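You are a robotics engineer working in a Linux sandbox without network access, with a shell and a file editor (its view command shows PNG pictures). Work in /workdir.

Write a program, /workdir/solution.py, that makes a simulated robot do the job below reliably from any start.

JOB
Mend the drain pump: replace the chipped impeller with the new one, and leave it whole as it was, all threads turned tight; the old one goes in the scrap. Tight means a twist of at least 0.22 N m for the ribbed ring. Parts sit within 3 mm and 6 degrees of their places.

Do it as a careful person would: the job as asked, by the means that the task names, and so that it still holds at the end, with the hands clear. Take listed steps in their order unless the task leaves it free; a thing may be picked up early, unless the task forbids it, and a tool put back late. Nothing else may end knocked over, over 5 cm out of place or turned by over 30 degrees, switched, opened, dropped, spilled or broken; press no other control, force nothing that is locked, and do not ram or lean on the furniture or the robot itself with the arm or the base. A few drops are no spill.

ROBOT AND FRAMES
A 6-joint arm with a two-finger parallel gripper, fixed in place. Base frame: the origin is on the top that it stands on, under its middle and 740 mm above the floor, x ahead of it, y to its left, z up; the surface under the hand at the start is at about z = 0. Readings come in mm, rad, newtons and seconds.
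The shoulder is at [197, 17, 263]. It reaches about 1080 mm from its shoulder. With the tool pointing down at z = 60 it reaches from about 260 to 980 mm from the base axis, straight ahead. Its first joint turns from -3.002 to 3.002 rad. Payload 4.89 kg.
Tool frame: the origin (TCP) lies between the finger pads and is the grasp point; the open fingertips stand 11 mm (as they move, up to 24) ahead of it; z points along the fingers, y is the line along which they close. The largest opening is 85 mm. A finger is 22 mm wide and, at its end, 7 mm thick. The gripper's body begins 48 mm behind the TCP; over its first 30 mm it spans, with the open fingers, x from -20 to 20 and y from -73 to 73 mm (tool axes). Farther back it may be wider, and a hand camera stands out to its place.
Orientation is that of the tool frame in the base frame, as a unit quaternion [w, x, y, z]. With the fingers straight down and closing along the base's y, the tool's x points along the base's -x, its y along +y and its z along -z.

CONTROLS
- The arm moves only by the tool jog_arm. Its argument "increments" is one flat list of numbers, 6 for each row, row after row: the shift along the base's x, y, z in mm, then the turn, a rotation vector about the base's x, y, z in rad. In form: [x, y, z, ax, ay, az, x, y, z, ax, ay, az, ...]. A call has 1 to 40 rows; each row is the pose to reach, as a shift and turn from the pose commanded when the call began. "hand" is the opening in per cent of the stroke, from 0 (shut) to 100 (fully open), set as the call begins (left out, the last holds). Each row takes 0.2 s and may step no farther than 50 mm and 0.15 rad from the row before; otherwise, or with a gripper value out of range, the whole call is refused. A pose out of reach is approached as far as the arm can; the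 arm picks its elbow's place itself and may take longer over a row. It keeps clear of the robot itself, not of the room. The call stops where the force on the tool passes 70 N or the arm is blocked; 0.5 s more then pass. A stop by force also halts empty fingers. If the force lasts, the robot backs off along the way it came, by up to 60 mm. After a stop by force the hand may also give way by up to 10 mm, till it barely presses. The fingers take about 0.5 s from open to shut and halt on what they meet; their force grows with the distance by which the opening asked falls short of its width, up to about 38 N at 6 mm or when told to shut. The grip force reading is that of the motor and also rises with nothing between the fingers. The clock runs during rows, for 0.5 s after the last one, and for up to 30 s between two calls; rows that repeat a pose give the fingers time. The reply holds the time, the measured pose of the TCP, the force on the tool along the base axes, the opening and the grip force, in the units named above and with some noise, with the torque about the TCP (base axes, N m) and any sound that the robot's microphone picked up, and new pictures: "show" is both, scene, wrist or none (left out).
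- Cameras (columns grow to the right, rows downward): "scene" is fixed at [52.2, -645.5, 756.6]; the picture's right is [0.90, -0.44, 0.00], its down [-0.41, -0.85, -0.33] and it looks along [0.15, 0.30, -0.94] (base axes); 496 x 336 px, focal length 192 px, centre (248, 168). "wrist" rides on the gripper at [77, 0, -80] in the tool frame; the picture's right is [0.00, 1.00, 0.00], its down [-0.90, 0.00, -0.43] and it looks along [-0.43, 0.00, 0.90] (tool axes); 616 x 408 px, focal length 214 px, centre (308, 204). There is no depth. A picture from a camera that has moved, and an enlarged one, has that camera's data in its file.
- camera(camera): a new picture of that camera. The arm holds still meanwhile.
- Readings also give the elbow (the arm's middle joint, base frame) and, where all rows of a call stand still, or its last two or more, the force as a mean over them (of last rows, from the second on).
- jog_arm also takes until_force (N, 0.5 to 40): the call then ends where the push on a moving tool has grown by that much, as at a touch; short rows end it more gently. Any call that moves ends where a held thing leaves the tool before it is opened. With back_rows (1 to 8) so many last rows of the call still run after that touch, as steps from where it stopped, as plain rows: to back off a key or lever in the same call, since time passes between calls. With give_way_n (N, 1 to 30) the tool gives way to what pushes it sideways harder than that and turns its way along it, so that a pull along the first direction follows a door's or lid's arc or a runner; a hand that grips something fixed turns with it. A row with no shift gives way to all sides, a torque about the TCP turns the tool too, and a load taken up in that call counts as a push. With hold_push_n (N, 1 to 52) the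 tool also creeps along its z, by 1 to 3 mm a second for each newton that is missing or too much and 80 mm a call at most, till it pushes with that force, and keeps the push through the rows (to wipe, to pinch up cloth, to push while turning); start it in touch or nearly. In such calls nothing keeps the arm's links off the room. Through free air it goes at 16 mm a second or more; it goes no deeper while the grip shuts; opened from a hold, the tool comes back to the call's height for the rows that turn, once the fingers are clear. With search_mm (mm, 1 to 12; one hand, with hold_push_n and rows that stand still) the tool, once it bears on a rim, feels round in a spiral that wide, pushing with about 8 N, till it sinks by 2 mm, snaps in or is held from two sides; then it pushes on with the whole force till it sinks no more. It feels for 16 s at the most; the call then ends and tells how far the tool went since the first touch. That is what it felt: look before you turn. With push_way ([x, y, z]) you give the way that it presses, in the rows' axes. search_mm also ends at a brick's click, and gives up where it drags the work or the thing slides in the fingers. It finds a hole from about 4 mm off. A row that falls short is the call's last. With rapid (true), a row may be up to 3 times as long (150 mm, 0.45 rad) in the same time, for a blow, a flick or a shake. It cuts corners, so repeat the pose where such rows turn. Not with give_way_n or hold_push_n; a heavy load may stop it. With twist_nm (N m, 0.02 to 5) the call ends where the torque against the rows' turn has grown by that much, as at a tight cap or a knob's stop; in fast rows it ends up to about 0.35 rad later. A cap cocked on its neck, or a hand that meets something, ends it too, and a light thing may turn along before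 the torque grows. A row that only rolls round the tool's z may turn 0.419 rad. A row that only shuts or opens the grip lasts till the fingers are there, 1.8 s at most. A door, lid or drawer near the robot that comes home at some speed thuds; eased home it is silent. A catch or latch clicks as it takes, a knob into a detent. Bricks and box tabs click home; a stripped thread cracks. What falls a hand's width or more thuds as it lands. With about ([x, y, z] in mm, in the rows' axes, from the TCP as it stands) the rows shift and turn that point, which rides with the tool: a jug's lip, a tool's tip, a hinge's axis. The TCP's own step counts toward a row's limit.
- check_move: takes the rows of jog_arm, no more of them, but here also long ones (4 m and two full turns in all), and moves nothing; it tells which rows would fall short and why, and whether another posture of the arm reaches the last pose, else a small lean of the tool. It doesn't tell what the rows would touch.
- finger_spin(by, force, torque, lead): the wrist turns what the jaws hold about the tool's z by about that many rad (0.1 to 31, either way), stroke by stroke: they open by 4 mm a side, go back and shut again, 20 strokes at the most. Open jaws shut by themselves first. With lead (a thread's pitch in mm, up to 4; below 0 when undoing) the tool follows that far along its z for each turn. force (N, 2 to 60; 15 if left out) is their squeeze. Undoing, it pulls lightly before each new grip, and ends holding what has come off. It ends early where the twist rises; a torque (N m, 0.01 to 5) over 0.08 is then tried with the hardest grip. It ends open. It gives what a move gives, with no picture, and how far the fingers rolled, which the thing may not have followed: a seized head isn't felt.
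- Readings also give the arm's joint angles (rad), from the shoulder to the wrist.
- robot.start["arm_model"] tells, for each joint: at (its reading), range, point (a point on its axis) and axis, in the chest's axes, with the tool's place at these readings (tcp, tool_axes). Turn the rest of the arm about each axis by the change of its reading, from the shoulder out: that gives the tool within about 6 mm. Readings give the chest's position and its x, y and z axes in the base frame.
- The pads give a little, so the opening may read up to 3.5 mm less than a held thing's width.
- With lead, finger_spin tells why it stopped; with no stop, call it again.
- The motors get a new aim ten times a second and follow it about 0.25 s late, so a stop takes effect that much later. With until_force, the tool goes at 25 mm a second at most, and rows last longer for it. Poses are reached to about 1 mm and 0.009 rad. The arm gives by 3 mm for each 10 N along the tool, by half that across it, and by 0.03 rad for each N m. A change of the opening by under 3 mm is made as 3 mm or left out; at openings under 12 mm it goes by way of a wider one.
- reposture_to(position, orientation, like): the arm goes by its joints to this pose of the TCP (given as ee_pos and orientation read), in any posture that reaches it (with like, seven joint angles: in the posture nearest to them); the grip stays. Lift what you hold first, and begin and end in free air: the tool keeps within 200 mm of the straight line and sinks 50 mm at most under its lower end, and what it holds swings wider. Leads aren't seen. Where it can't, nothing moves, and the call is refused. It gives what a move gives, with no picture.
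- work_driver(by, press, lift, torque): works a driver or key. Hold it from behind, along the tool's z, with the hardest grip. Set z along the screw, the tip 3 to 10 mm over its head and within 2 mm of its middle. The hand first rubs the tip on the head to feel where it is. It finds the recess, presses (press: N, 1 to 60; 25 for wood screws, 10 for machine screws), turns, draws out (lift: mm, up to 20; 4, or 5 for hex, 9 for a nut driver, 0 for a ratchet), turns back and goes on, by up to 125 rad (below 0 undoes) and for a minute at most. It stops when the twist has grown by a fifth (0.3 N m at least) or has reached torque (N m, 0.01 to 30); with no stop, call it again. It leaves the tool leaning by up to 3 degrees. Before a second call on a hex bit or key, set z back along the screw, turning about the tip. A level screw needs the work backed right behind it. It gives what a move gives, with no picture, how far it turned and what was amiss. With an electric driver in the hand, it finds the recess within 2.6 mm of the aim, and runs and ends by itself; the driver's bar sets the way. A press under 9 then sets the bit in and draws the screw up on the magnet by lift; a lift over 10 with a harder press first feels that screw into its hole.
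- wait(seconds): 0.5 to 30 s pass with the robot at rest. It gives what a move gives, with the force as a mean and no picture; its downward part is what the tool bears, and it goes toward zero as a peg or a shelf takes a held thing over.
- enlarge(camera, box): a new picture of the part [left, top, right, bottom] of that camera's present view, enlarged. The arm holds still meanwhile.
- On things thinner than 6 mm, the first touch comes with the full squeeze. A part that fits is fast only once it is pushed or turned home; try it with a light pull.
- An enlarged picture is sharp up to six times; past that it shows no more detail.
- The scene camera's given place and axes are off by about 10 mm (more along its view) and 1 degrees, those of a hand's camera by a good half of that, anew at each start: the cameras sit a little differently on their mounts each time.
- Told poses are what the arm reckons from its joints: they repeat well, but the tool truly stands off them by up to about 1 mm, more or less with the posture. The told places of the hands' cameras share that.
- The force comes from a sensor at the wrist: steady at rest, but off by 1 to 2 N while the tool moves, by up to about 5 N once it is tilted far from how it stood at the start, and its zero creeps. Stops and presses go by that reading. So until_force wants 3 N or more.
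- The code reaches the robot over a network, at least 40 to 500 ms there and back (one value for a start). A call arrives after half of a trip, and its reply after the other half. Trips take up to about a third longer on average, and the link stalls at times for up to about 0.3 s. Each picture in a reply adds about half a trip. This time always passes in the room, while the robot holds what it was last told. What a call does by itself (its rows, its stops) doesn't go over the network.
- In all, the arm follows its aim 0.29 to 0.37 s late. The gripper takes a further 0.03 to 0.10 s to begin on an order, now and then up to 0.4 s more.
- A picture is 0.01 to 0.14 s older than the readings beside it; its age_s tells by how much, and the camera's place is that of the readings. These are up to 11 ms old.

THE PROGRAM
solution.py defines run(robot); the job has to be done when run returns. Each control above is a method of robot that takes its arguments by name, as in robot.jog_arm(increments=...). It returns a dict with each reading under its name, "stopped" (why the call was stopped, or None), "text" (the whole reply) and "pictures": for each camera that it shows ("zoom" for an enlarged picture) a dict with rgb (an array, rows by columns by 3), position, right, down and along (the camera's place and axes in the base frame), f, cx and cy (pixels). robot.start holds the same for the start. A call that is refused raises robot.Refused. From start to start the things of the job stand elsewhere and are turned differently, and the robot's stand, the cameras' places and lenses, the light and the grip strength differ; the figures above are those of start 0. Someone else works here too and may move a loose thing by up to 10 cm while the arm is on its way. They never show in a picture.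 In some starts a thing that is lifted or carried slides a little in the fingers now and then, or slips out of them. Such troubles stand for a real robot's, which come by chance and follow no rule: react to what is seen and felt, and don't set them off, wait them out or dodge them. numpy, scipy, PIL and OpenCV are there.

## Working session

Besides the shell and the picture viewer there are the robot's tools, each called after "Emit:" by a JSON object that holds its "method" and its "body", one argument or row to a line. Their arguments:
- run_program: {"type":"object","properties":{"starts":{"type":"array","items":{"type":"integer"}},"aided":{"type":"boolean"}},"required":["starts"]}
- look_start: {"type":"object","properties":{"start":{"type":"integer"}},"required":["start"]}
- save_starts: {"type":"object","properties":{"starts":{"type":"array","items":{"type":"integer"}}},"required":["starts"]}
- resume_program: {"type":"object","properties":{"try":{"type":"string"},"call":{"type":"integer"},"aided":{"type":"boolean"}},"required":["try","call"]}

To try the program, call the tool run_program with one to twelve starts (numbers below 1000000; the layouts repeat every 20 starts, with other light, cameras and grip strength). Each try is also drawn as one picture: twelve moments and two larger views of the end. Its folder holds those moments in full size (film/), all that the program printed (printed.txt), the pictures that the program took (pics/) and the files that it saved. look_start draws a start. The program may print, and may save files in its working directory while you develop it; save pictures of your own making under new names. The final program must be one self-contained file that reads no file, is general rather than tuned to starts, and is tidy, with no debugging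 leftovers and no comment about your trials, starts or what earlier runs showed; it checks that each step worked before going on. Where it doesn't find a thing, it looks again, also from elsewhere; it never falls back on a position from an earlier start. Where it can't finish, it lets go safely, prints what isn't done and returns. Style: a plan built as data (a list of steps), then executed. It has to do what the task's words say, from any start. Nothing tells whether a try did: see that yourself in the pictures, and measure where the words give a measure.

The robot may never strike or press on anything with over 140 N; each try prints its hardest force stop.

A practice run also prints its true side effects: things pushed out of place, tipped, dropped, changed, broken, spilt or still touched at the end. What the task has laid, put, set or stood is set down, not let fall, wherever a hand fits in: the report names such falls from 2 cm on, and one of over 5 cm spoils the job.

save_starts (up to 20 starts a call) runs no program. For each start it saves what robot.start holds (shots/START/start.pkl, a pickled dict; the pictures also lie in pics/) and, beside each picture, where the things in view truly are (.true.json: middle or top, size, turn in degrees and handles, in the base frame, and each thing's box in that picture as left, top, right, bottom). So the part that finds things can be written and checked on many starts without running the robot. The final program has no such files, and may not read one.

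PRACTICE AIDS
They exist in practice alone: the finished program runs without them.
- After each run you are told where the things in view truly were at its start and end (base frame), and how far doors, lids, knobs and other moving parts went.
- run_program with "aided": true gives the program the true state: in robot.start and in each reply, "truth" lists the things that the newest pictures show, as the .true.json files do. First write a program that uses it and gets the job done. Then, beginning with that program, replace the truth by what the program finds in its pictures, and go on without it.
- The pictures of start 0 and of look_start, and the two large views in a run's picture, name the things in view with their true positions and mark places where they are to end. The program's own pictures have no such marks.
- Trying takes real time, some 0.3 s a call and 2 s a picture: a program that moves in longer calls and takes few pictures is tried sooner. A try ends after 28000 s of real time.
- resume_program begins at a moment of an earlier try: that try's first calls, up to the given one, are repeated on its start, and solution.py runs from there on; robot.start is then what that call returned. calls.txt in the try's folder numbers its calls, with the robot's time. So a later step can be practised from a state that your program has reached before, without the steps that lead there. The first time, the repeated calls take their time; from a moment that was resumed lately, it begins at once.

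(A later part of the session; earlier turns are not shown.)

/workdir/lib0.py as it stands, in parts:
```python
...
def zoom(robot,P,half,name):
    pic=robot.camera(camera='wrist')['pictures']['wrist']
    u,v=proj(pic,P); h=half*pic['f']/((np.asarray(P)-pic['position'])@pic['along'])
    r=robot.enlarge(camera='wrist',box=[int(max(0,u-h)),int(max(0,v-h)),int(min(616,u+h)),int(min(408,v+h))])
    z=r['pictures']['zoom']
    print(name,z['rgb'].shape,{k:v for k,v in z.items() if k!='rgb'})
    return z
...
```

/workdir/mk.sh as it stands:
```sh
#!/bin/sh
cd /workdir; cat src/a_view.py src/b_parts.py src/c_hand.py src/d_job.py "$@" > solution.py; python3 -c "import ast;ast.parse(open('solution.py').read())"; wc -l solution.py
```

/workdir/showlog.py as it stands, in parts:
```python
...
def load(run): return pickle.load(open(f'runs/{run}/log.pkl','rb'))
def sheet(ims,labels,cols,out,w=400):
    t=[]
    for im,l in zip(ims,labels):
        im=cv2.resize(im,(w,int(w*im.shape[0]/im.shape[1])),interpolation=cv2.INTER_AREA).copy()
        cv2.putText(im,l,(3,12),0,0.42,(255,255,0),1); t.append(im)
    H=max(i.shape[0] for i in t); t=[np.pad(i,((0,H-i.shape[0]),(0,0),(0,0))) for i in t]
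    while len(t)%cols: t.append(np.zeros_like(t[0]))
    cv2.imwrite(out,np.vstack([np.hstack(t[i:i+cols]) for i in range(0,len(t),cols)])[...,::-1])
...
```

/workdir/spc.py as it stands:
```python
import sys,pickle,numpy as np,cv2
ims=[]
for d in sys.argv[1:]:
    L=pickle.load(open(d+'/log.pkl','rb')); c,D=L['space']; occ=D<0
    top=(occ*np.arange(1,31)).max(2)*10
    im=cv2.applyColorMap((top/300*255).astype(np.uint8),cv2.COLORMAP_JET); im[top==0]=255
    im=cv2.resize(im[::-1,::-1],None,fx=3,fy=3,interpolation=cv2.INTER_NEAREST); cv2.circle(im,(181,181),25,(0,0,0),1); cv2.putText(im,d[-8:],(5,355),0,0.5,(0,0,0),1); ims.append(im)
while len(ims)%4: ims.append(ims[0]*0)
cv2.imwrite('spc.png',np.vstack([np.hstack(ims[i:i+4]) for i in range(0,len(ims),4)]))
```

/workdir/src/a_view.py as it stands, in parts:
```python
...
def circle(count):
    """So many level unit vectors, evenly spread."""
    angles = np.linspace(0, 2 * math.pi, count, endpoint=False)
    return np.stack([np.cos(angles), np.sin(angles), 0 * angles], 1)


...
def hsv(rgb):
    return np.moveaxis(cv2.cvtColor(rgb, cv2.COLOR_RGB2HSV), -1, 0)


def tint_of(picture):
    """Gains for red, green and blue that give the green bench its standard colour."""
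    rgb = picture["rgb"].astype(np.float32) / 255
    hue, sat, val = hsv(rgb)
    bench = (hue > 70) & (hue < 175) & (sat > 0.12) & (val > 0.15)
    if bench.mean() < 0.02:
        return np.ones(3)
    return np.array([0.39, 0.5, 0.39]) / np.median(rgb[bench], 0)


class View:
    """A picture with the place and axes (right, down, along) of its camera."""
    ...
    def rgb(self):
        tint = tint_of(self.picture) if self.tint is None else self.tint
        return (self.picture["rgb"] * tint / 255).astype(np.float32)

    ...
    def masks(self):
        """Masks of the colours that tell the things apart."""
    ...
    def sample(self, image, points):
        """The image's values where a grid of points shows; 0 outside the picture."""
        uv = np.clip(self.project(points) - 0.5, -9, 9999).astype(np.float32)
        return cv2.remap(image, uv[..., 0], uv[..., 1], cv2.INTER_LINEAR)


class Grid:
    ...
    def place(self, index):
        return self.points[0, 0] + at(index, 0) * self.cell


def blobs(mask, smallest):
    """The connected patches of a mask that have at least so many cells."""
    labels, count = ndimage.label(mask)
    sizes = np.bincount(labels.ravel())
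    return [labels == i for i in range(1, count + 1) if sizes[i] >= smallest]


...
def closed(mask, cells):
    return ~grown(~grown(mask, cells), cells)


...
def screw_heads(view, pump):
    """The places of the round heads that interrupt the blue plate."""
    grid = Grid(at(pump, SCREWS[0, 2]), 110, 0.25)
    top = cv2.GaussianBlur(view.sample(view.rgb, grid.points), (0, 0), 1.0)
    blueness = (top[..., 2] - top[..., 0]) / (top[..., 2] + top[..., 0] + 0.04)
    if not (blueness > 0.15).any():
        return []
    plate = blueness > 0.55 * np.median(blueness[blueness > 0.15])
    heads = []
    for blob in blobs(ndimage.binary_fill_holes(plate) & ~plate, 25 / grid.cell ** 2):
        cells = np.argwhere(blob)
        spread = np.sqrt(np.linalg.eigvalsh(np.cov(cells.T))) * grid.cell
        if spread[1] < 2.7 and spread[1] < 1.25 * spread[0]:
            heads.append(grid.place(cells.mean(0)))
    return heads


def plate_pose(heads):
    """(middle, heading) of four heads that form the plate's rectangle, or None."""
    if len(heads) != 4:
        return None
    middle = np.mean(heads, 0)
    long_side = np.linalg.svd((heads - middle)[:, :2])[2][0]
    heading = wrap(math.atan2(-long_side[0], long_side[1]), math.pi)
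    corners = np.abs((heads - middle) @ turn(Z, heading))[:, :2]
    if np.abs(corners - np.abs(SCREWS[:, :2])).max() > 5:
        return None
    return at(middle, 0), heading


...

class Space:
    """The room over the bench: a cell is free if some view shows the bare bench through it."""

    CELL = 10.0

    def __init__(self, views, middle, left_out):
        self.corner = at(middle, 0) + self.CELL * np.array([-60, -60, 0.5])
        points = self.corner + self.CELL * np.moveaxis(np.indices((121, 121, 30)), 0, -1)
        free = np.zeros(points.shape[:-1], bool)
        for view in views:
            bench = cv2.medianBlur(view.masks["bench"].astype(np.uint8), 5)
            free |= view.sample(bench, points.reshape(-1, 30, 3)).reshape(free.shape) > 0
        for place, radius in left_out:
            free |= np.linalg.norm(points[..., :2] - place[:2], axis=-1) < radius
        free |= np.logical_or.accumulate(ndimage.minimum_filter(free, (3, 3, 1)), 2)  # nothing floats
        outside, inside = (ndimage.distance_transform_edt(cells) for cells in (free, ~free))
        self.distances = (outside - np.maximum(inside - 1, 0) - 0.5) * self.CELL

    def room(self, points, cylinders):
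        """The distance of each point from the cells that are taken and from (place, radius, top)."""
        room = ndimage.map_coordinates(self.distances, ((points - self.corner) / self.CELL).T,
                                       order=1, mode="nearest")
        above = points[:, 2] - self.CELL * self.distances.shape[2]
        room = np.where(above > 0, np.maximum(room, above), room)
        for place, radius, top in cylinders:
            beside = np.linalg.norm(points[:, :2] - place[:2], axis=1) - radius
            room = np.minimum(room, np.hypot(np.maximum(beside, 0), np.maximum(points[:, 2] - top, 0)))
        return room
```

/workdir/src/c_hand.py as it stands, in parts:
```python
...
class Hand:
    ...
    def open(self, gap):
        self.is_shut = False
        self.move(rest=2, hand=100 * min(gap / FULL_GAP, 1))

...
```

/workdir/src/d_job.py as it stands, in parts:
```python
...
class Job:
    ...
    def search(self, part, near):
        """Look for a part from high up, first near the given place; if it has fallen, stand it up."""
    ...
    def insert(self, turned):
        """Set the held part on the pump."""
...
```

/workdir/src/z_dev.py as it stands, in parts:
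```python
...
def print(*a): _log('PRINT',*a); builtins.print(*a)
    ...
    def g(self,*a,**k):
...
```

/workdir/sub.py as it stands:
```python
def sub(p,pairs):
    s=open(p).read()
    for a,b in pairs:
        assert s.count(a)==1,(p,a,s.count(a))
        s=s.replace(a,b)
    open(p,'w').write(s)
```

Emit:
{"method": "run_program", "body": {
  "starts": [142,150,151,152,153,154,155,156,157,158,159]
}}

```text
start 142: the program ran to its end; ended at 480 s after 274 calls; force stops 0; side effects: none; picture: runs/039_start142/film.png
truly, at the start (base frame, mm): new impeller middle [96.0, -674.0, 12.0], turned -58.0 degrees; pump housing middle [205.0, -550.0, 111.0], turned -90.0 degrees; ribbed ring middle [205.0, -550.0, 76.0], turned -90.0 degrees; scrap top [209.0, -831.0, 4.0], turned -121.0 degrees
truly, at the end (base frame, mm): pump housing middle [205.0, -550.0, 111.0], turned -90.0 degrees; ribbed ring middle [205.0, -550.0, 76.0], turned -154.0 degrees; chipped impeller middle [209.0, -832.0, 16.0], turned -30.0 degrees; scrap top [209.0, -831.0, 4.0], turned -121.0 degrees; drain pump leaflet middle [503.0, -517.0, 133.0], turned -75.0 degrees; scrap tray middle [209.0, -831.0, 13.0], turned -121.0 degrees
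The pump is mended.

start 150: the program ran to its end; ended at 599 s after 315 calls; force stops 0; side effects: none; picture: runs/039_start150/film.png
truly, at the start (base frame, mm): new impeller middle [157.0, -589.0, 12.0], turned -3.0 degrees; pump housing middle [305.0, -450.0, 111.0], turned -90.0 degrees; ribbed ring middle [305.0, -450.0, 76.0], turned -90.0 degrees; scrap top [236.0, -790.0, 4.0], turned -83.0 degrees; drain pump leaflet middle [564.0, -441.0, 133.0], turned -80.0 degrees
truly, at the end (base frame, mm): pump housing middle [305.0, -450.0, 111.0], turned -91.0 degrees; ribbed ring middle [305.0, -450.0, 76.0], turned 150.0 degrees; chipped impeller middle [236.0, -790.0, 16.0], turned 180.0 degrees; scrap top [236.0, -790.0, 4.0], turned -83.0 degrees; drain pump leaflet middle [564.0, -441.0, 133.0], turned -80.0 degrees
The pump is mended.

start 151: the program ran to its end; ended at 484 s after 245 calls; force stops 0; side effects: none; picture: runs/039_start151/film.png
truly, at the start (base frame, mm): new impeller middle [426.0, -552.0, 12.0], turned 150.0 degrees; pump housing middle [305.0, -500.0, 111.0], turned -90.0 degrees; ribbed ring middle [305.0, -500.0, 76.0], turned -90.0 degrees; scrap top [362.0, -854.0, 4.0], turned -68.0 degrees
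truly, at the end (base frame, mm): pump housing middle [305.0, -500.0, 111.0], turned -89.0 degrees; ribbed ring middle [305.0, -500.0, 76.0], turned -153.0 degrees; chipped impeller middle [362.0, -854.0, 16.0], turned -149.0 degrees; scrap top [362.0, -854.0, 4.0], turned -68.0 degrees; drain pump leaflet middle [594.0, -531.0, 133.0], turned -85.0 degrees
The pump is mended.

start 152: the program ran to its end; ended at 526 s after 266 calls; force stops 0; side effects: none; picture: runs/039_start152/film.png
truly, at the start (base frame, mm): new impeller middle [205.0, -536.0, 12.0], turned -145.0 degrees; pump housing middle [305.0, -550.0, 111.0], turned -90.0 degrees; ribbed ring middle [305.0, -550.0, 76.0], turned -90.0 degrees; scrap top [261.0, -769.0, 4.0], turned -26.0 degrees
truly, at the end (base frame, mm): pump housing middle [305.0, -550.0, 111.0], turned -91.0 degrees; ribbed ring middle [305.0, -550.0, 76.0], turned -149.0 degrees; chipped impeller middle [262.0, -768.0, 16.0], turned -119.0 degrees; scrap top [261.0, -769.0, 4.0], turned -26.0 degrees; scrap tray middle [261.0, -769.0, 13.0], turned -26.0 degrees; drain pump leaflet middle [660.0, -578.0, 133.0], turned -89.0 degrees
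The pump is mended.

start 153: the program ran to its end; ended at 495 s after 258 calls; force stops 0; side effects: none; picture: runs/039_start153/film.png
truly, at the start (base frame, mm): new impeller middle [392.0, -487.0, 12.0], turned 10.0 degrees; pump housing middle [305.0, -500.0, 111.0], turned -90.0 degrees; ribbed ring middle [305.0, -500.0, 76.0], turned -90.0 degrees; scrap top [204.0, -740.0, 4.0], turned -130.0 degrees; drain pump leaflet middle [643.0, -562.0, 133.0], turned -93.0 degrees
truly, at the end (base frame, mm): pump housing middle [305.0, -501.0, 111.0], turned -91.0 degrees; ribbed ring middle [305.0, -500.0, 76.0], turned -155.0 degrees; chipped impeller middle [204.0, -738.0, 16.0], turned -30.0 degrees; scrap top [204.0, -740.0, 4.0], turned -130.0 degrees; drain pump leaflet middle [643.0, -562.0, 133.0], turned -93.0 degrees; scrap tray middle [204.0, -740.0, 13.0], turned -130.0 degrees
The pump is mended.

start 154: the program ran to its end; ended at 509 s after 276 calls; force stops 0; side effects: none; picture: runs/039_start154/film.png
truly, at the start (base frame, mm): new impeller middle [287.0, -562.0, 12.0], turned -59.0 degrees; pump housing middle [255.0, -450.0, 111.0], turned -90.0 degrees; ribbed ring middle [255.0, -450.0, 76.0], turned -90.0 degrees; scrap top [196.0, -718.0, 4.0], turned -51.0 degrees; scrap tray middle [196.0, -718.0, 13.0], turned -51.0 degrees
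truly, at the end (base frame, mm): pump housing middle [256.0, -450.0, 111.0], turned -89.0 degrees; ribbed ring middle [255.0, -450.0, 76.0], turned -150.0 degrees; chipped impeller middle [196.0, -718.0, 16.0], turned -150.0 degrees; scrap top [196.0, -718.0, 4.0], turned -51.0 degrees; drain pump leaflet middle [487.0, -543.0, 133.0], turned -105.0 degrees; scrap tray middle [196.0, -718.0, 13.0], turned -51.0 degrees
The pump is mended.

start 155: the program ran to its end; ended at 509 s after 263 calls; force stops 0; side effects: none; picture: runs/039_start155/film.png
truly, at the start (base frame, mm): new impeller middle [143.0, -657.0, 12.0], turned 141.0 degrees; pump housing middle [255.0, -600.0, 111.0], turned -90.0 degrees; ribbed ring middle [255.0, -600.0, 76.0], turned -90.0 degrees; scrap top [104.0, -826.0, 4.0], turned -146.0 degrees; drain pump leaflet middle [475.0, -578.0, 133.0], turned -106.0 degrees
truly, at the end (base frame, mm): pump housing middle [255.0, -600.0, 111.0], turned -91.0 degrees; ribbed ring middle [255.0, -600.0, 76.0], turned -155.0 degrees; chipped impeller middle [104.0, -828.0, 16.0], turned -60.0 degrees; scrap top [104.0, -826.0, 4.0], turned -146.0 degrees; drain pump leaflet middle [475.0, -578.0, 133.0], turned -106.0 degrees; scrap tray middle [104.0, -826.0, 13.0], turned -146.0 degrees
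The pump is mended.

start 156: the program ran to its end; ended at 552 s after 283 calls; force stops 0; side effects: none; picture: runs/039_start156/film.png
truly, at the start (base frame, mm): new impeller middle [103.0, -763.0, 12.0], turned -179.0 degrees; pump housing middle [205.0, -600.0, 111.0], turned -90.0 degrees; ribbed ring middle [205.0, -600.0, 76.0], turned -90.0 degrees; scrap top [246.0, -842.0, 4.0], turned -114.0 degrees
truly, at the end (base frame, mm): pump housing middle [205.0, -600.0, 111.0], turned -89.0 degrees; ribbed ring middle [205.0, -600.0, 76.0], turned -154.0 degrees; chipped impeller middle [246.0, -842.0, 16.0], turned -89.0 degrees; scrap top [246.0, -842.0, 4.0], turned -114.0 degrees; drain pump leaflet middle [493.0, -706.0, 133.0], turned -98.0 degrees; scrap tray middle [246.0, -842.0, 13.0], turned -114.0 degrees
The pump is mended.

start 157: the program ran to its end; ended at 590 s after 290 calls; force stops 0; side effects: none; picture: runs/039_start157/film.png
truly, at the start (base frame, mm): new impeller middle [109.0, -587.0, 12.0], turned 133.0 degrees; pump housing middle [255.0, -500.0, 111.0], turned -90.0 degrees; ribbed ring middle [255.0, -500.0, 76.0], turned -90.0 degrees; scrap top [306.0, -844.0, 4.0], turned -99.0 degrees; drain pump leaflet middle [487.0, -482.0, 133.0], turned -73.0 degrees
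truly, at the end (base frame, mm): pump housing middle [255.0, -500.0, 111.0], turned -91.0 degrees; ribbed ring middle [255.0, -500.0, 76.0], turned -151.0 degrees; chipped impeller middle [307.0, -844.0, 16.0], turned -180.0 degrees; scrap top [306.0, -844.0, 4.0], turned -99.0 degrees; drain pump leaflet middle [487.0, -482.0, 133.0], turned -73.0 degrees
The pump is mended.

start 158: the program ran to its end; ended at 524 s after 290 calls; force stops 0; side effects: none; picture: runs/039_start158/film.png
truly, at the start (base frame, mm): new impeller middle [128.0, -577.0, 12.0], turned -105.0 degrees; pump housing middle [255.0, -500.0, 111.0], turned -90.0 degrees; ribbed ring middle [255.0, -500.0, 76.0], turned -90.0 degrees; scrap top [246.0, -741.0, 4.0], turned 125.0 degrees; drain pump leaflet middle [522.0, -412.0, 133.0], turned -85.0 degrees
truly, at the end (base frame, mm): pump housing middle [256.0, -500.0, 111.0], turned -90.0 degrees; ribbed ring middle [255.0, -500.0, 76.0], turned -155.0 degrees; chipped impeller middle [246.0, -742.0, 16.0], turned -149.0 degrees; scrap top [246.0, -741.0, 4.0], turned 125.0 degrees; drain pump leaflet middle [522.0, -412.0, 133.0], turned -85.0 degrees; scrap tray middle [246.0, -741.0, 13.0], turned 125.0 degrees
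The pump is mended.

start 159: the program ran to its end; ended at 523 s after 352 calls; force stops 0; side effects: none; picture: runs/039_start159/film.png
truly, at the start (base frame, mm): new impeller middle [292.0, -641.0, 12.0], turned 18.0 degrees; pump housing middle [205.0, -500.0, 111.0], turned -90.0 degrees; ribbed ring middle [205.0, -500.0, 76.0], turned -90.0 degrees; scrap top [150.0, -706.0, 4.0], turned 84.0 degrees; scrap tray middle [150.0, -706.0, 13.0], turned 84.0 degrees; drain pump leaflet middle [515.0, -612.0, 133.0], turned -105.0 degrees
truly, at the end (base frame, mm): pump housing middle [204.0, -500.0, 111.0], turned -89.0 degrees; ribbed ring middle [205.0, -500.0, 76.0], turned -154.0 degrees; chipped impeller middle [151.0, -707.0, 16.0], turned -180.0 degrees; scrap top [150.0, -706.0, 4.0], turned 84.0 degrees; scrap tray middle [150.0, -706.0, 13.0], turned 84.0 degrees; drain pump leaflet middle [515.0, -612.0, 133.0], turned -105.0 degrees
The pump is mended.
```

```bash
cd /workdir; for d in runs/039_start1*; do echo "$d $(grep -c NONE $d/dev.txt) none; stir $(grep -c ' stir ' $d/dev.txt); roll $(grep -c 'roll' $d/dev.txt); search $(grep -c ' search ' $d/dev.txt); $(grep bears_twist $d/dev.txt | sed 's/.*->//; s/| tcp.*//')  $(grep -h ' roll ' $d/dev.txt | tail -1 | sed 's/.*Fz/Fz/')"; done; sed -n '/fingers met something beside the ring/,$p' runs/032_start147/dev.txt | grep -m3 "match\|search" | cut -c1-150; grep -c check_move runs/039_start159/calls.txt; grep free_spot runs/039_start159/dev.txt; python3 spc.py runs/039_start14* runs/039_start15[0-6]
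```

```text
runs/039_start142 0 none; stir 0; roll 2; search 1;  True   Fz 3.8 Tz 0.42
runs/039_start150 2 none; stir 0; roll 16; search 1;  True   Fz 0.8 Tz 0.41
runs/039_start151 0 none; stir 0; roll 0; search 1;  True   
runs/039_start152 0 none; stir 0; roll 11; search 1;  True   Fz 3.1 Tz 0.56
runs/039_start153 0 none; stir 1; roll 4; search 1;  True   Fz 5.0 Tz 0.9
runs/039_start154 0 none; stir 0; roll 5; search 1;  True   Fz 4.5 Tz 0.33
runs/039_start155 0 none; stir 0; roll 3; search 1;  True   Fz 1.7 Tz 0.91
runs/039_start156 0 none; stir 1; roll 0; search 1;  True   
runs/039_start157 1 none; stir 0; roll 2; search 1;  True   Fz 0.5 Tz 0.6
runs/039_start158 0 none; stir 1; roll 1; search 1;  True   Fz 2.1 Tz 0.41
runs/039_start159 0 none; stir 0; roll 1; search 1;  True   Fz -0.9 Tz 0.61
 378    match mouth 0.05 17 ring score 0.10 colour 0.18 [137.13, -576.44, 0.0, -1.04] NONE
 382     match mouth 0.04 18 ring score 0.73 colour 0.97 [142.27, -624.8, 0.0, 0.0] 
 386     match mouth 0.03 19 ring score 0.73 colour 0.96 [142.14, -625.08, 0.0, 0.0] 
103
  71 free_spot (ring)  -> [325.47, -380.12, 0.0]
 172 free_spot (housing)  -> [175.47, -350.12, 0.0]
```

View /workdir/spc.png

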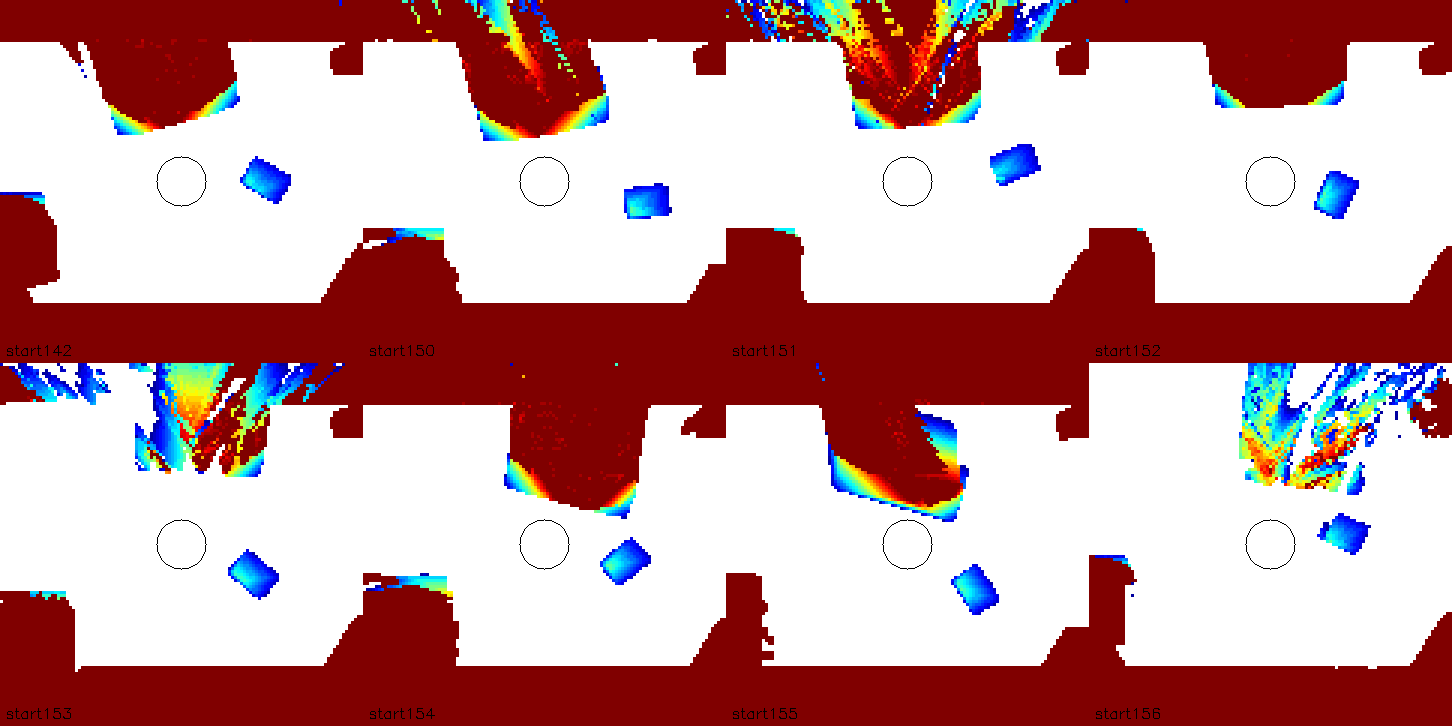

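```bash
cd /workdir; cat > /tmp/v.py <<'E'
import sys,glob,json,cv2,numpy as np
sys.path.insert(0,'/workdir')
exec(open('/workdir/src/a_view.py').read()); from showlog import sheet
ims=[];lab=[]
for a in sys.argv[1:]:
  d,ids=a.split(':'); fs=sorted(glob.glob(d+'/pics/*wrist.png'))
  for i in map(int,ids.split(',')):
    f=fs[i]; p=json.load(open(f[:-4]+'.json')); p['rgb']=cv2.imread(f)[...,::-1].copy()
    v=View(p); im=np.clip(v.rgb*255,0,255).astype(np.uint8); m=im.copy(); m[v.masks['bench']]=(255,0,255)
    ims+=[p['rgb'],m]; lab+=[d[-3:]+' '+f[-13:],str(tint_of(p).round(2))]
sheet(ims,lab,4,'/tmp/s.png',320)
E
python3 /tmp/v.py runs/039_start156:3,4,5,6 runs/039_start153:3,5
```

```text
(no output)
```

View /tmp/s.png

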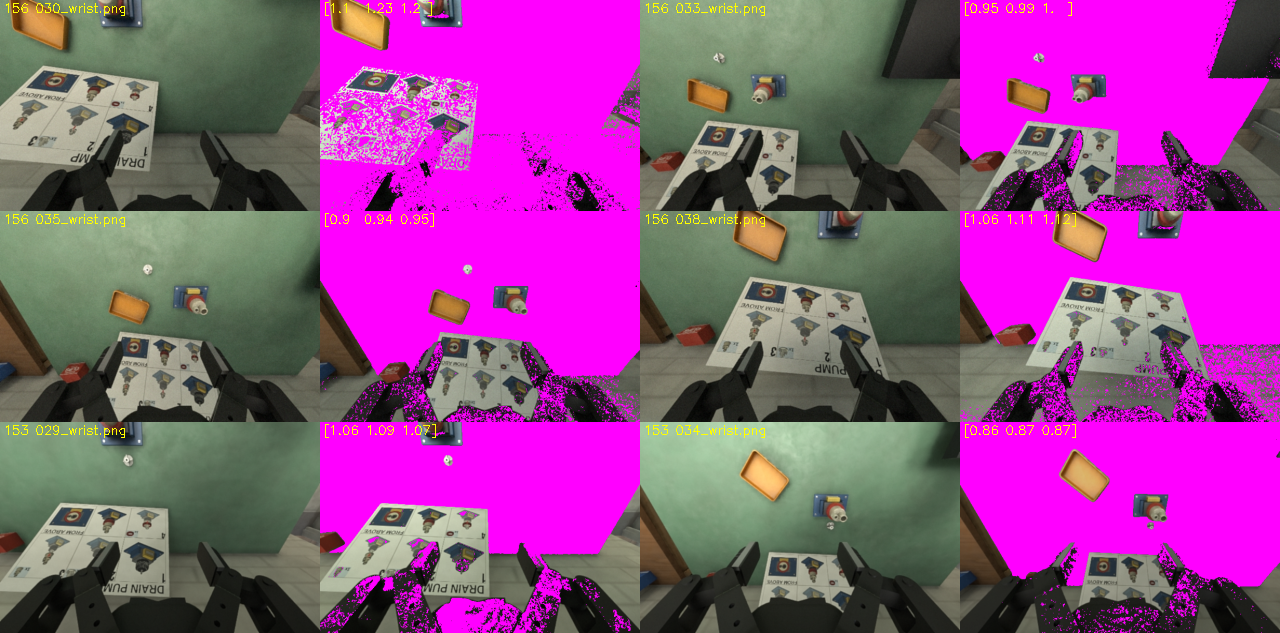

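```bash
cd /workdir; cat > /tmp/g.py <<'E'
import sys,glob,json,cv2,numpy as np
sys.path.insert(0,'/workdir')
exec(open('/workdir/src/a_view.py').read()); from showlog import sheet
ims=[];lab=[]
for a in sys.argv[1:]:
  d,ids=a.split(':'); fs=sorted(glob.glob(d+'/pics/*wrist.png'))
  for i in map(int,ids.split(',')):
    f=fs[i]; rgb=cv2.imread(f)[...,::-1].astype(np.float32)/255
    b=cv2.GaussianBlur(rgb,(0,0),1.2); g=np.log(b+0.02)@[-0.5,1,-0.5]; h,s,v=hsv(b)
    ok=(h>70)&(h<175)&(v>0.15); print(d[-3:],i,np.percentile(g[ok],[5,25,50,75,90,98]).round(2))
    im=cv2.applyColorMap(np.clip((g+0.05)/0.45*255,0,255).astype(np.uint8),cv2.COLORMAP_TURBO)[...,::-1]
    ims.append(im); lab.append(d[-3:]+' %d'%i)
sheet(ims,lab,4,'/tmp/s.png',320)
E
python3 /tmp/g.py runs/039_start156:3,4,6 runs/039_start153:3 runs/039_start151:3,6 runs/039_start150:3 runs/039_start155:6
```

```text
156 3 [0.08 0.2  0.22 0.23 0.24 0.25]
156 4 [0.16 0.19 0.22 0.23 0.24 0.25]
156 6 [0.07 0.2  0.22 0.23 0.24 0.26]
153 3 [0.1  0.21 0.22 0.23 0.24 0.25]
151 3 [0.04 0.18 0.19 0.21 0.22 0.23]
151 6 [0.04 0.15 0.19 0.21 0.22 0.23]
150 3 [0.21 0.22 0.23 0.24 0.25 0.26]
155 6 [0.16 0.18 0.19 0.2  0.2  0.21]
```

View /tmp/s.png

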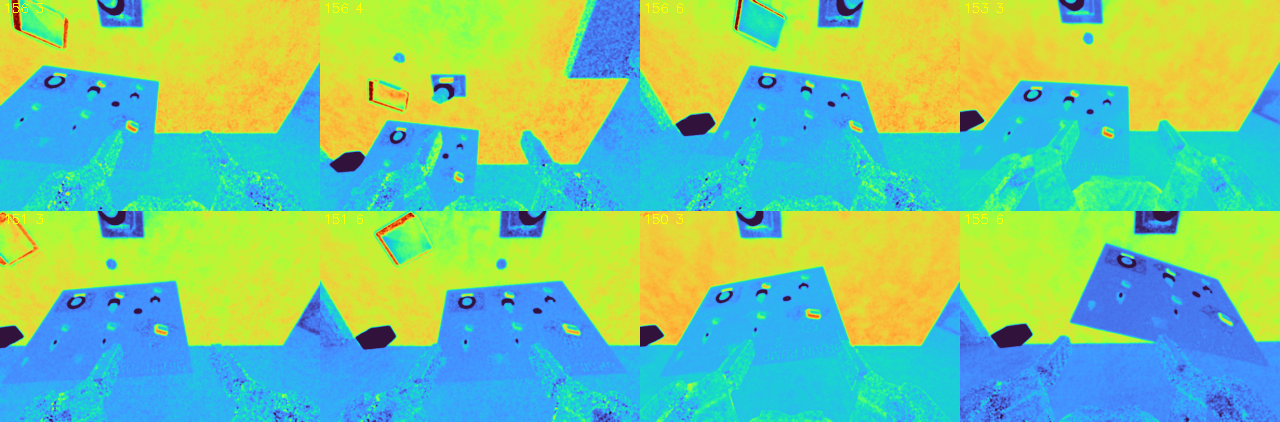

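```bash
cd /workdir; cat > /tmp/e.py <<'E'
import sys; sys.path.insert(0,'/workdir')
from sub import sub
sub('src/a_view.py',[
('''    return np.array([0.39, 0.5, 0.39]) / np.median(rgb[bench], 0)
''','''    green = rgb[bench][:, 1:2]
    return np.array([0.39, 0.5, 0.39]) / (np.median(rgb[bench] / green, 0) * np.median(green))
'''),
('''class Space:
''','''def bare_bench(view):
    """Where the view shows the bench beyond doubt, and not its green sheen on something else."""
    _, sat, val = hsv(cv2.GaussianBlur(view.rgb, (0, 0), 1.2))
    green = cv2.medianBlur((view.masks["bench"] & (sat > 0.16) & (val > 0.2)).astype(np.uint8), 5)
    return sum(blobs(green, 600), np.zeros_like(green))


class Space:
'''),
('''            bench = cv2.medianBlur(view.masks["bench"].astype(np.uint8), 5)
            free |= view.sample(bench, points''','''            free |= view.sample(bare_bench(view), points'''),
])
E
python3 /tmp/e.py; cat > respace.py <<'E'
import sys,glob,json,re,cv2,numpy as np
exec(open('/workdir/src/a_view.py').read())
ims=[]
for d in sys.argv[1:]:
    t=open(d+'/dev.txt').read()
    m=re.search(r'search \(new impeller,\[(.*?)\]\)\s+-> \[(.*?)\]',t)
    if not m: continue
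    pump=np.array(eval(m[1])); new=np.array(eval(m[2]))
    fs=sorted(glob.glob(d+'/pics/*wrist.png')); z=sorted(glob.glob(d+'/pics/*zoom.png'))
    fs=[f for f in fs if z[7][-12:-9]<f[-13:-10]<z[9][-12:-9]]
    vs=[]
    for f in fs:
        p=json.load(open(f[:-4]+'.json')); p['rgb']=cv2.imread(f)[...,::-1].copy(); vs.append(View(p))
    S=Space(vs[:5]+vs[-2:],pump,[(pump,85),(new,32)]); top=((S.distances<0)*np.arange(1,31)).max(2)*10
    im=cv2.applyColorMap((top/300*255).astype(np.uint8),cv2.COLORMAP_JET); im[top==0]=255
    im=cv2.resize(im[::-1,::-1],None,fx=2,fy=2,interpolation=cv2.INTER_NEAREST); cv2.circle(im,(121,121),17,(0,0,0),1); cv2.putText(im,d[-3:],(5,235),0,0.5,(255,255,255),1); ims.append(im)
while len(ims)%6: ims.append(ims[0]*0)
cv2.imwrite('spc.png',np.vstack([np.hstack(ims[i:i+6]) for i in range(0,len(ims),6)]))
E
python3 respace.py runs/039_start1* runs/032_start1* runs/030_start12[3789]
```

```text
(no output)
```

View /workdir/spc.png

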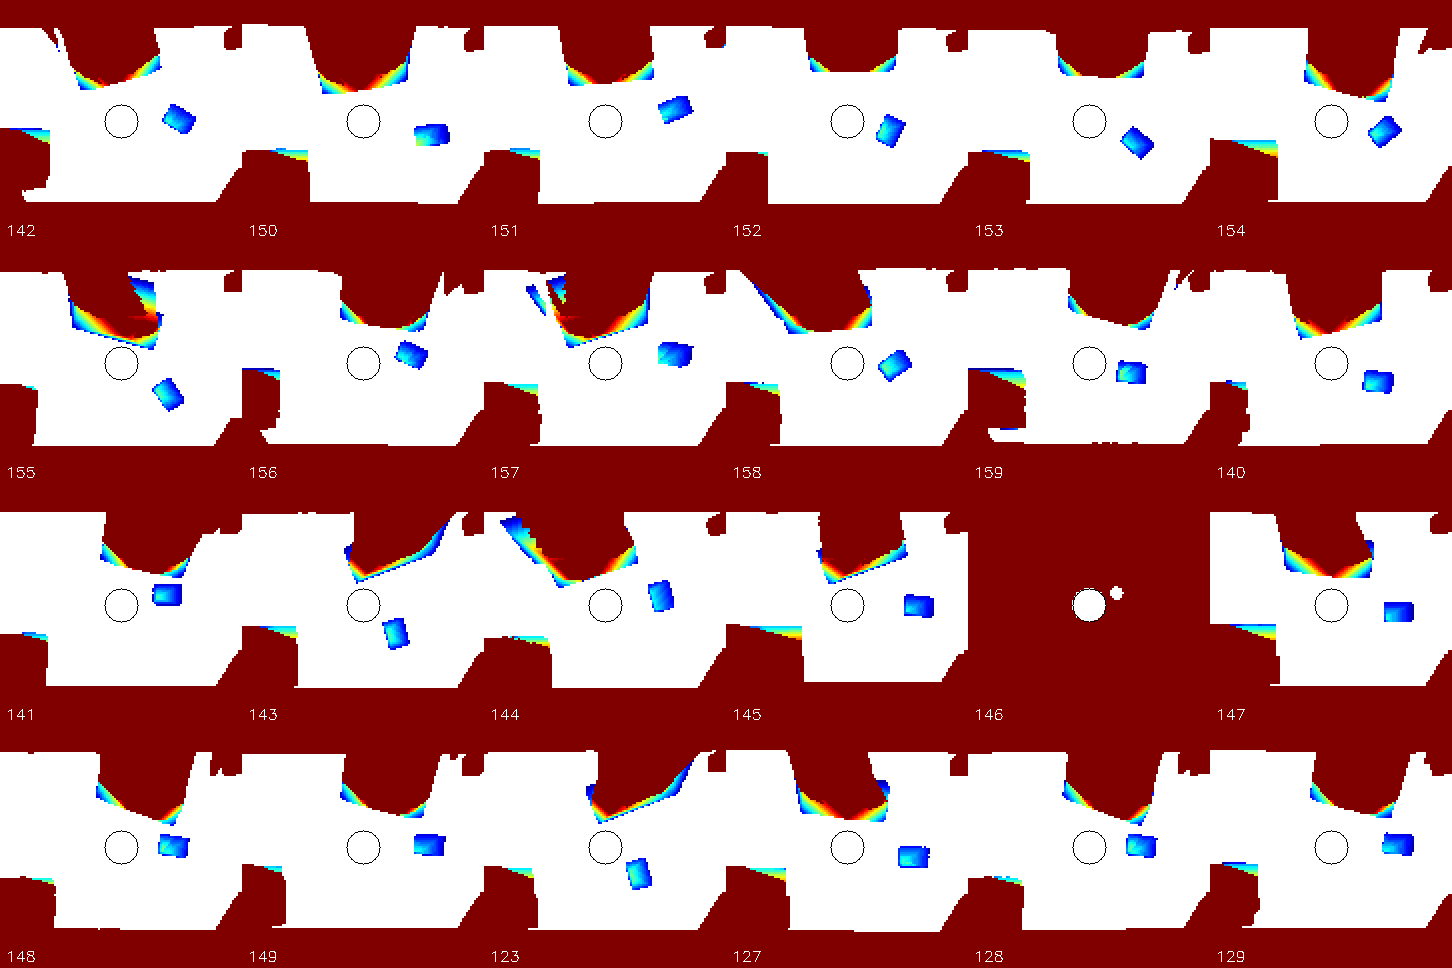

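```bash
cd /workdir; ls runs/032_start146/pics | grep png | head -26 | tr '\n' ' '; python3 - <<'E'
import sys,glob,json,re,cv2,numpy as np
exec(open('/workdir/src/a_view.py').read())
def ld(f):
    p=json.load(open(f[:-4]+'.json')); p['rgb']=cv2.imread(f)[...,::-1].copy(); return View(p)
print([round(float(bare_bench(ld(f)).mean()),2) for f in sorted(glob.glob('runs/032_start146/pics/*wrist.png'))])
R=[]
for f in glob.glob('shots/*/pics/000_wrist.png'):
    v=ld(f); R.append((bare_bench(v).sum()/max(v.masks['bench'].sum(),1),f))
R.sort(); print([(round(a,2),f.split('/')[1]) for a,f in R[:8]],np.median([a for a,_ in R]))
E
grep -n "NONE\|find_pump" runs/039_start150/dev.txt runs/039_start157/dev.txt runs/032_start146/dev.txt | cut -c1-170
```

```text
000_scene.png 000_wrist.png 003_wrist.png 005_wrist.png 007_zoom.png 009_wrist.png 011_wrist.png 012_zoom.png 015_wrist.png 017_wrist.png 018_zoom.png 020_zoom.png 024_zoom.png 027_zoom.png 031_zoom.png 033_zoom.png 035_zoom.png 038_zoom.png 042_wrist.png 044_wrist.png 047_wrist.png 049_wrist.png 052_wrist.png 054_wrist.png 056_wrist.png 057_zoom.png [0.58, 0.56, 0.54, 0.54, 0.54, 0.57, 0.55, 0.43, 0.57, 0.62, 0.42, 0.58, 0.55, 0.55, 0.46, 0.47, 0.59, 0.65]
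[(np.float64(0.88), '4'), (np.float64(0.88), '1078'), (np.float64(0.88), '1009'), (np.float64(0.88), '1062'), (np.float64(0.89), '1045'), (np.float64(0.89), '16'), (np.float64(0.91), '7'), (np.float64(0.91), '1061')] 0.9577033943173128
runs/039_start150/dev.txt:1:   0 ===== find_pump ()
runs/039_start150/dev.txt:2:  29 find_pump ()  -> None
runs/039_start150/dev.txt:6:  62    match 0 new impeller score 0.04 colour 0.79 [531.41, 251.98, 0.0, 0.66] NONE
runs/039_start150/dev.txt:7:  66    match 1 new impeller score 0.29 colour 0.95 [345.72, -489.28, 0.0, 0.1] NONE
runs/039_start157/dev.txt:1:   0 ===== find_pump ()
runs/039_start157/dev.txt:2:  32 find_pump ()  -> None
runs/039_start157/dev.txt:6:  65    match 0 new impeller score 0.27 colour 0.92 [298.54, -535.84, 0.0, -0.06] NONE
runs/032_start146/dev.txt:1:   0 ===== find_pump ()
runs/032_start146/dev.txt:2:  36 find_pump ()  -> None
```

```bash
cd /workdir; python3 - <<'E'
import glob,json,cv2,numpy as np
exec(open('/workdir/src/a_view.py').read()); from showlog import sheet
ims=[];lab=[]
for f in sorted(glob.glob('runs/032_start146/pics/*zoom.png'))[:4]:
    p=json.load(open(f[:-4]+'.json')); p['rgb']=cv2.imread(f)[...,::-1].copy(); v=View(p)
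    h=screw_heads(v,np.array([305.,-600,0])); print(f[-12:],np.round(p['position']),round(p['f']),np.round(h,1)[:,:2].tolist() if h else '')
    ims.append(p['rgb']); lab.append(f[-12:])
sheet(ims,lab,4,'/tmp/s.png',360)
for d in sorted(glob.glob('runs/03[029]*'))+sorted(glob.glob('runs/029*')):
    fs=sorted(x[-13:] for x in glob.glob(d+'/pics/*.png')); s=''.join('z' if 'zoom' in x else 'w' for x in sorted(glob.glob(d+'/pics/*.png'))[2:16])
    if not s.startswith('wwzzzzzzzz'): print(d,s)
E
```

```text
007_zoom.png [ 308. -644.  430.] 658 [[275.0, -545.7], [342.8, -546.0], [343.1, -653.3]]
012_zoom.png [ 311. -592.  431.] 660 [[275.4, -544.4], [343.2, -544.5], [343.5, -652.0]]
018_zoom.png [ 307. -552.  430.] 660 [[274.9, -651.1], [274.9, -543.4], [343.0, -543.5], [343.1, -651.1]]
020_zoom.png [ 232. -597.  430.] 1196 [[273.2, -652.2], [273.1, -544.6], [341.7, -544.5], [341.8, -652.2]]
runs/032_start146 wwzwwzwwzzzzzz
```

View /tmp/s.png

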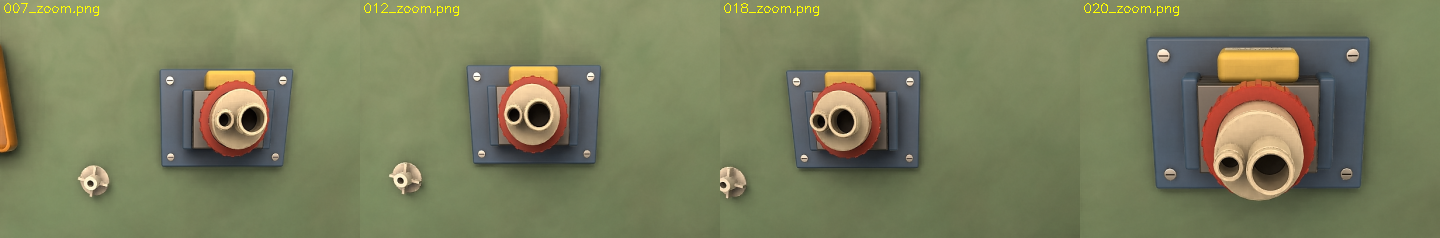

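```bash
cd /workdir; cat > /tmp/h.py <<'E'
import glob,json,re,cv2,numpy as np,collections
s=open('/workdir/src/a_view.py').read()
exec(s); old=screw_heads
var={}
for n,c in [('close4','closed(blueness > 0.55 * np.median(blueness[blueness > 0.15]), 4)'),('thr45','blueness > 0.45 * np.median(blueness[blueness > 0.15])')]:
    g={}; exec(s.replace('blueness > 0.55 * np.median(blueness[blueness > 0.15])',c),g); var[n]=g['screw_heads']
C=collections.defaultdict(collections.Counter); D=collections.defaultdict(list); meds=[]
for d in sorted(glob.glob('runs/03[29]_start1[45]*')):
    m=re.search(r'search \(new impeller,\[(.*?)\]\)',open(d+'/dev.txt').read())
    if not m: continue
    pump=np.array(eval(m[1]))
    for f in sorted(glob.glob(d+'/pics/*zoom.png'))[:8]:
        p=json.load(open(f[:-4]+'.json')); p['rgb']=cv2.imread(f)[...,::-1].copy(); v=View(p)
        h=old(v,pump); C['old'][len(h)]+=1
        for n in var:
            k=var[n](v,pump); C[n][len(k)]+=1
            D[n]+=[min(np.linalg.norm(a-b) for b in k) for a in h if k]
print(dict(C),{n:np.percentile(D[n],[50,90]).round(3) for n in D})
E
python3 /tmp/h.py
```

```text
{'old': Counter({4: 118, 3: 41, 2: 1}), 'close4': Counter({4: 118, 3: 41, 1: 1}), 'thr45': Counter({4: 116, 3: 42, 2: 1, 1: 1})} {'close4': array([0.005, 0.012]), 'thr45': array([0.023, 0.046])}
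```

```bash
cd /workdir; cat > /tmp/h.py <<'E'
import glob,json,re,cv2,numpy as np,collections
s=open('/workdir/src/a_view.py').read().replace("        if spread[1] < 2.7","        SP.append((*spread,*grid.place(cells.mean(0))[:2]))\n        if spread[1] < 2.7"); SP=[]
exec(s)
def ld(f):
    p=json.load(open(f[:-4]+'.json')); p['rgb']=cv2.imread(f)[...,::-1].copy(); return View(p)
for f in sorted(glob.glob('runs/032_start146/pics/*zoom.png'))[:3]:
    SP.clear(); screw_heads(ld(f),np.array([305.,-600,0])); print(np.round(SP,1).tolist())
for d in sorted(glob.glob('runs/03[29]_start1[45]*')):
    m=re.search(r'search \(new impeller,\[(.*?)\]\)',open(d+'/dev.txt').read())
    if not m: continue
    SP.clear(); pump=np.array(eval(m[1]))
    for f in sorted(glob.glob(d+'/pics/*zoom.png'))[:8]: screw_heads(ld(f),pump)
    a=np.array(SP); a=a[np.linalg.norm(np.abs(a[:,2:]-pump[:2])-[35,55],axis=1)<14]; print(d[-3:],len(a),np.percentile(a[:,1],[0,50,90,100]).round(1).tolist(),np.percentile(a[:,1]/a[:,0],[50,90]).round(2).tolist(),end=' | ')
E
python3 /tmp/h.py
```

```text
[[19.7, 20.6, 304.6, -594.8], [1.7, 2.0, 275.0, -545.7], [1.3, 2.1, 276.0, -653.3], [2.0, 2.1, 342.8, -546.0], [1.9, 2.0, 343.1, -653.3]]
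[[1.7, 2.1, 275.4, -544.4], [1.3, 2.0, 276.3, -652.0], [2.0, 2.1, 343.2, -544.5], [1.8, 2.0, 343.5, -652.0]]
[[19.8, 20.6, 304.9, -602.1], [2.0, 2.1, 274.9, -651.1], [1.9, 2.0, 274.9, -543.4], [2.0, 2.1, 343.0, -543.5], [1.9, 2.0, 343.1, -651.1]]
140 30 [2.0, 2.1, 2.2, 2.2] [1.02, 1.04] | 141 30 [2.0, 2.0, 2.1, 2.1] [1.02, 1.04] | 143 30 [2.0, 2.0, 2.1, 2.2] [1.02, 1.04] | 144 30 [2.1, 2.1, 2.2, 2.2] [1.02, 1.04] | 145 30 [2.0, 2.1, 2.2, 2.2] [1.03, 1.04] | 146 30 [1.9, 2.0, 2.1, 2.1] [1.03, 1.22] | 147 30 [1.9, 2.0, 2.0, 2.0] [1.02, 1.04] | 148 30 [2.0, 2.1, 2.1, 2.1] [1.02, 1.03] | 149 30 [2.0, 2.1, 2.2, 2.2] [1.02, 1.04] | 142 30 [2.0, 2.0, 2.1, 2.1] [1.01, 1.04] | 150 30 [2.0, 2.1, 2.2, 2.3] [1.02, 1.04] | 151 30 [2.0, 2.1, 2.2, 2.5] [1.02, 1.04] | 152 30 [2.0, 2.1, 2.2, 2.2] [1.02, 1.04] | 153 30 [1.9, 2.0, 2.1, 2.2] [1.02, 1.03] | 154 30 [2.0, 2.0, 2.1, 2.1] [1.02, 1.03] | 155 30 [2.0, 2.1, 2.1, 2.1] [1.02, 1.03] | 156 30 [2.0, 2.1, 2.3, 2.6] [1.02, 1.05] | 157 30 [2.0, 2.1, 2.1, 2.2] [1.02, 1.04] | 158 30 [2.1, 2.1, 2.2, 2.2] [1.02, 1.03] | 159 30 [2.0, 2.0, 2.1, 2.1] [1.02, 1.04] | 
```

```bash
cd /workdir; cat > /tmp/e.py <<'E'
import sys; sys.path.insert(0,'/workdir')
from sub import sub
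sub('src/a_view.py',[
('''    """(middle, heading) of four heads that form the plate's rectangle, or None."""
''','''    """(middle, heading) of three or four heads on the corners of the plate's rectangle, or None."""
    if len(heads) == 3:
        square_corner = heads[np.argmin(np.linalg.norm(heads - heads.mean(0), axis=1))]
        heads = np.vstack([heads, heads.sum(0) - 2 * square_corner])
'''),
])
E
python3 /tmp/e.py; python3 - <<'E'
import glob,json,cv2,numpy as np
exec(open('/workdir/src/a_view.py').read())
for f in sorted(glob.glob('/workdir/runs/032_start146/pics/*zoom.png'))[:3]:
    p=json.load(open(f[:-4]+'.json')); p['rgb']=cv2.imread(f)[...,::-1].copy(); print(plate_pose(np.array(screw_heads(View(p),np.array([305.,-600,0])))))
E
./mk.sh src/y_drop.py src/z_dev.py
```

```text
(array([ 309.08332458, -599.4825381 ,    0.        ]), 0.007884231453687995)
(array([ 309.42137699, -598.19967275,    0.        ]), 0.006502997890207585)
(array([ 308.99276984, -597.29174851,    0.        ]), 0.0009311069900297397)
1363 solution.py
```

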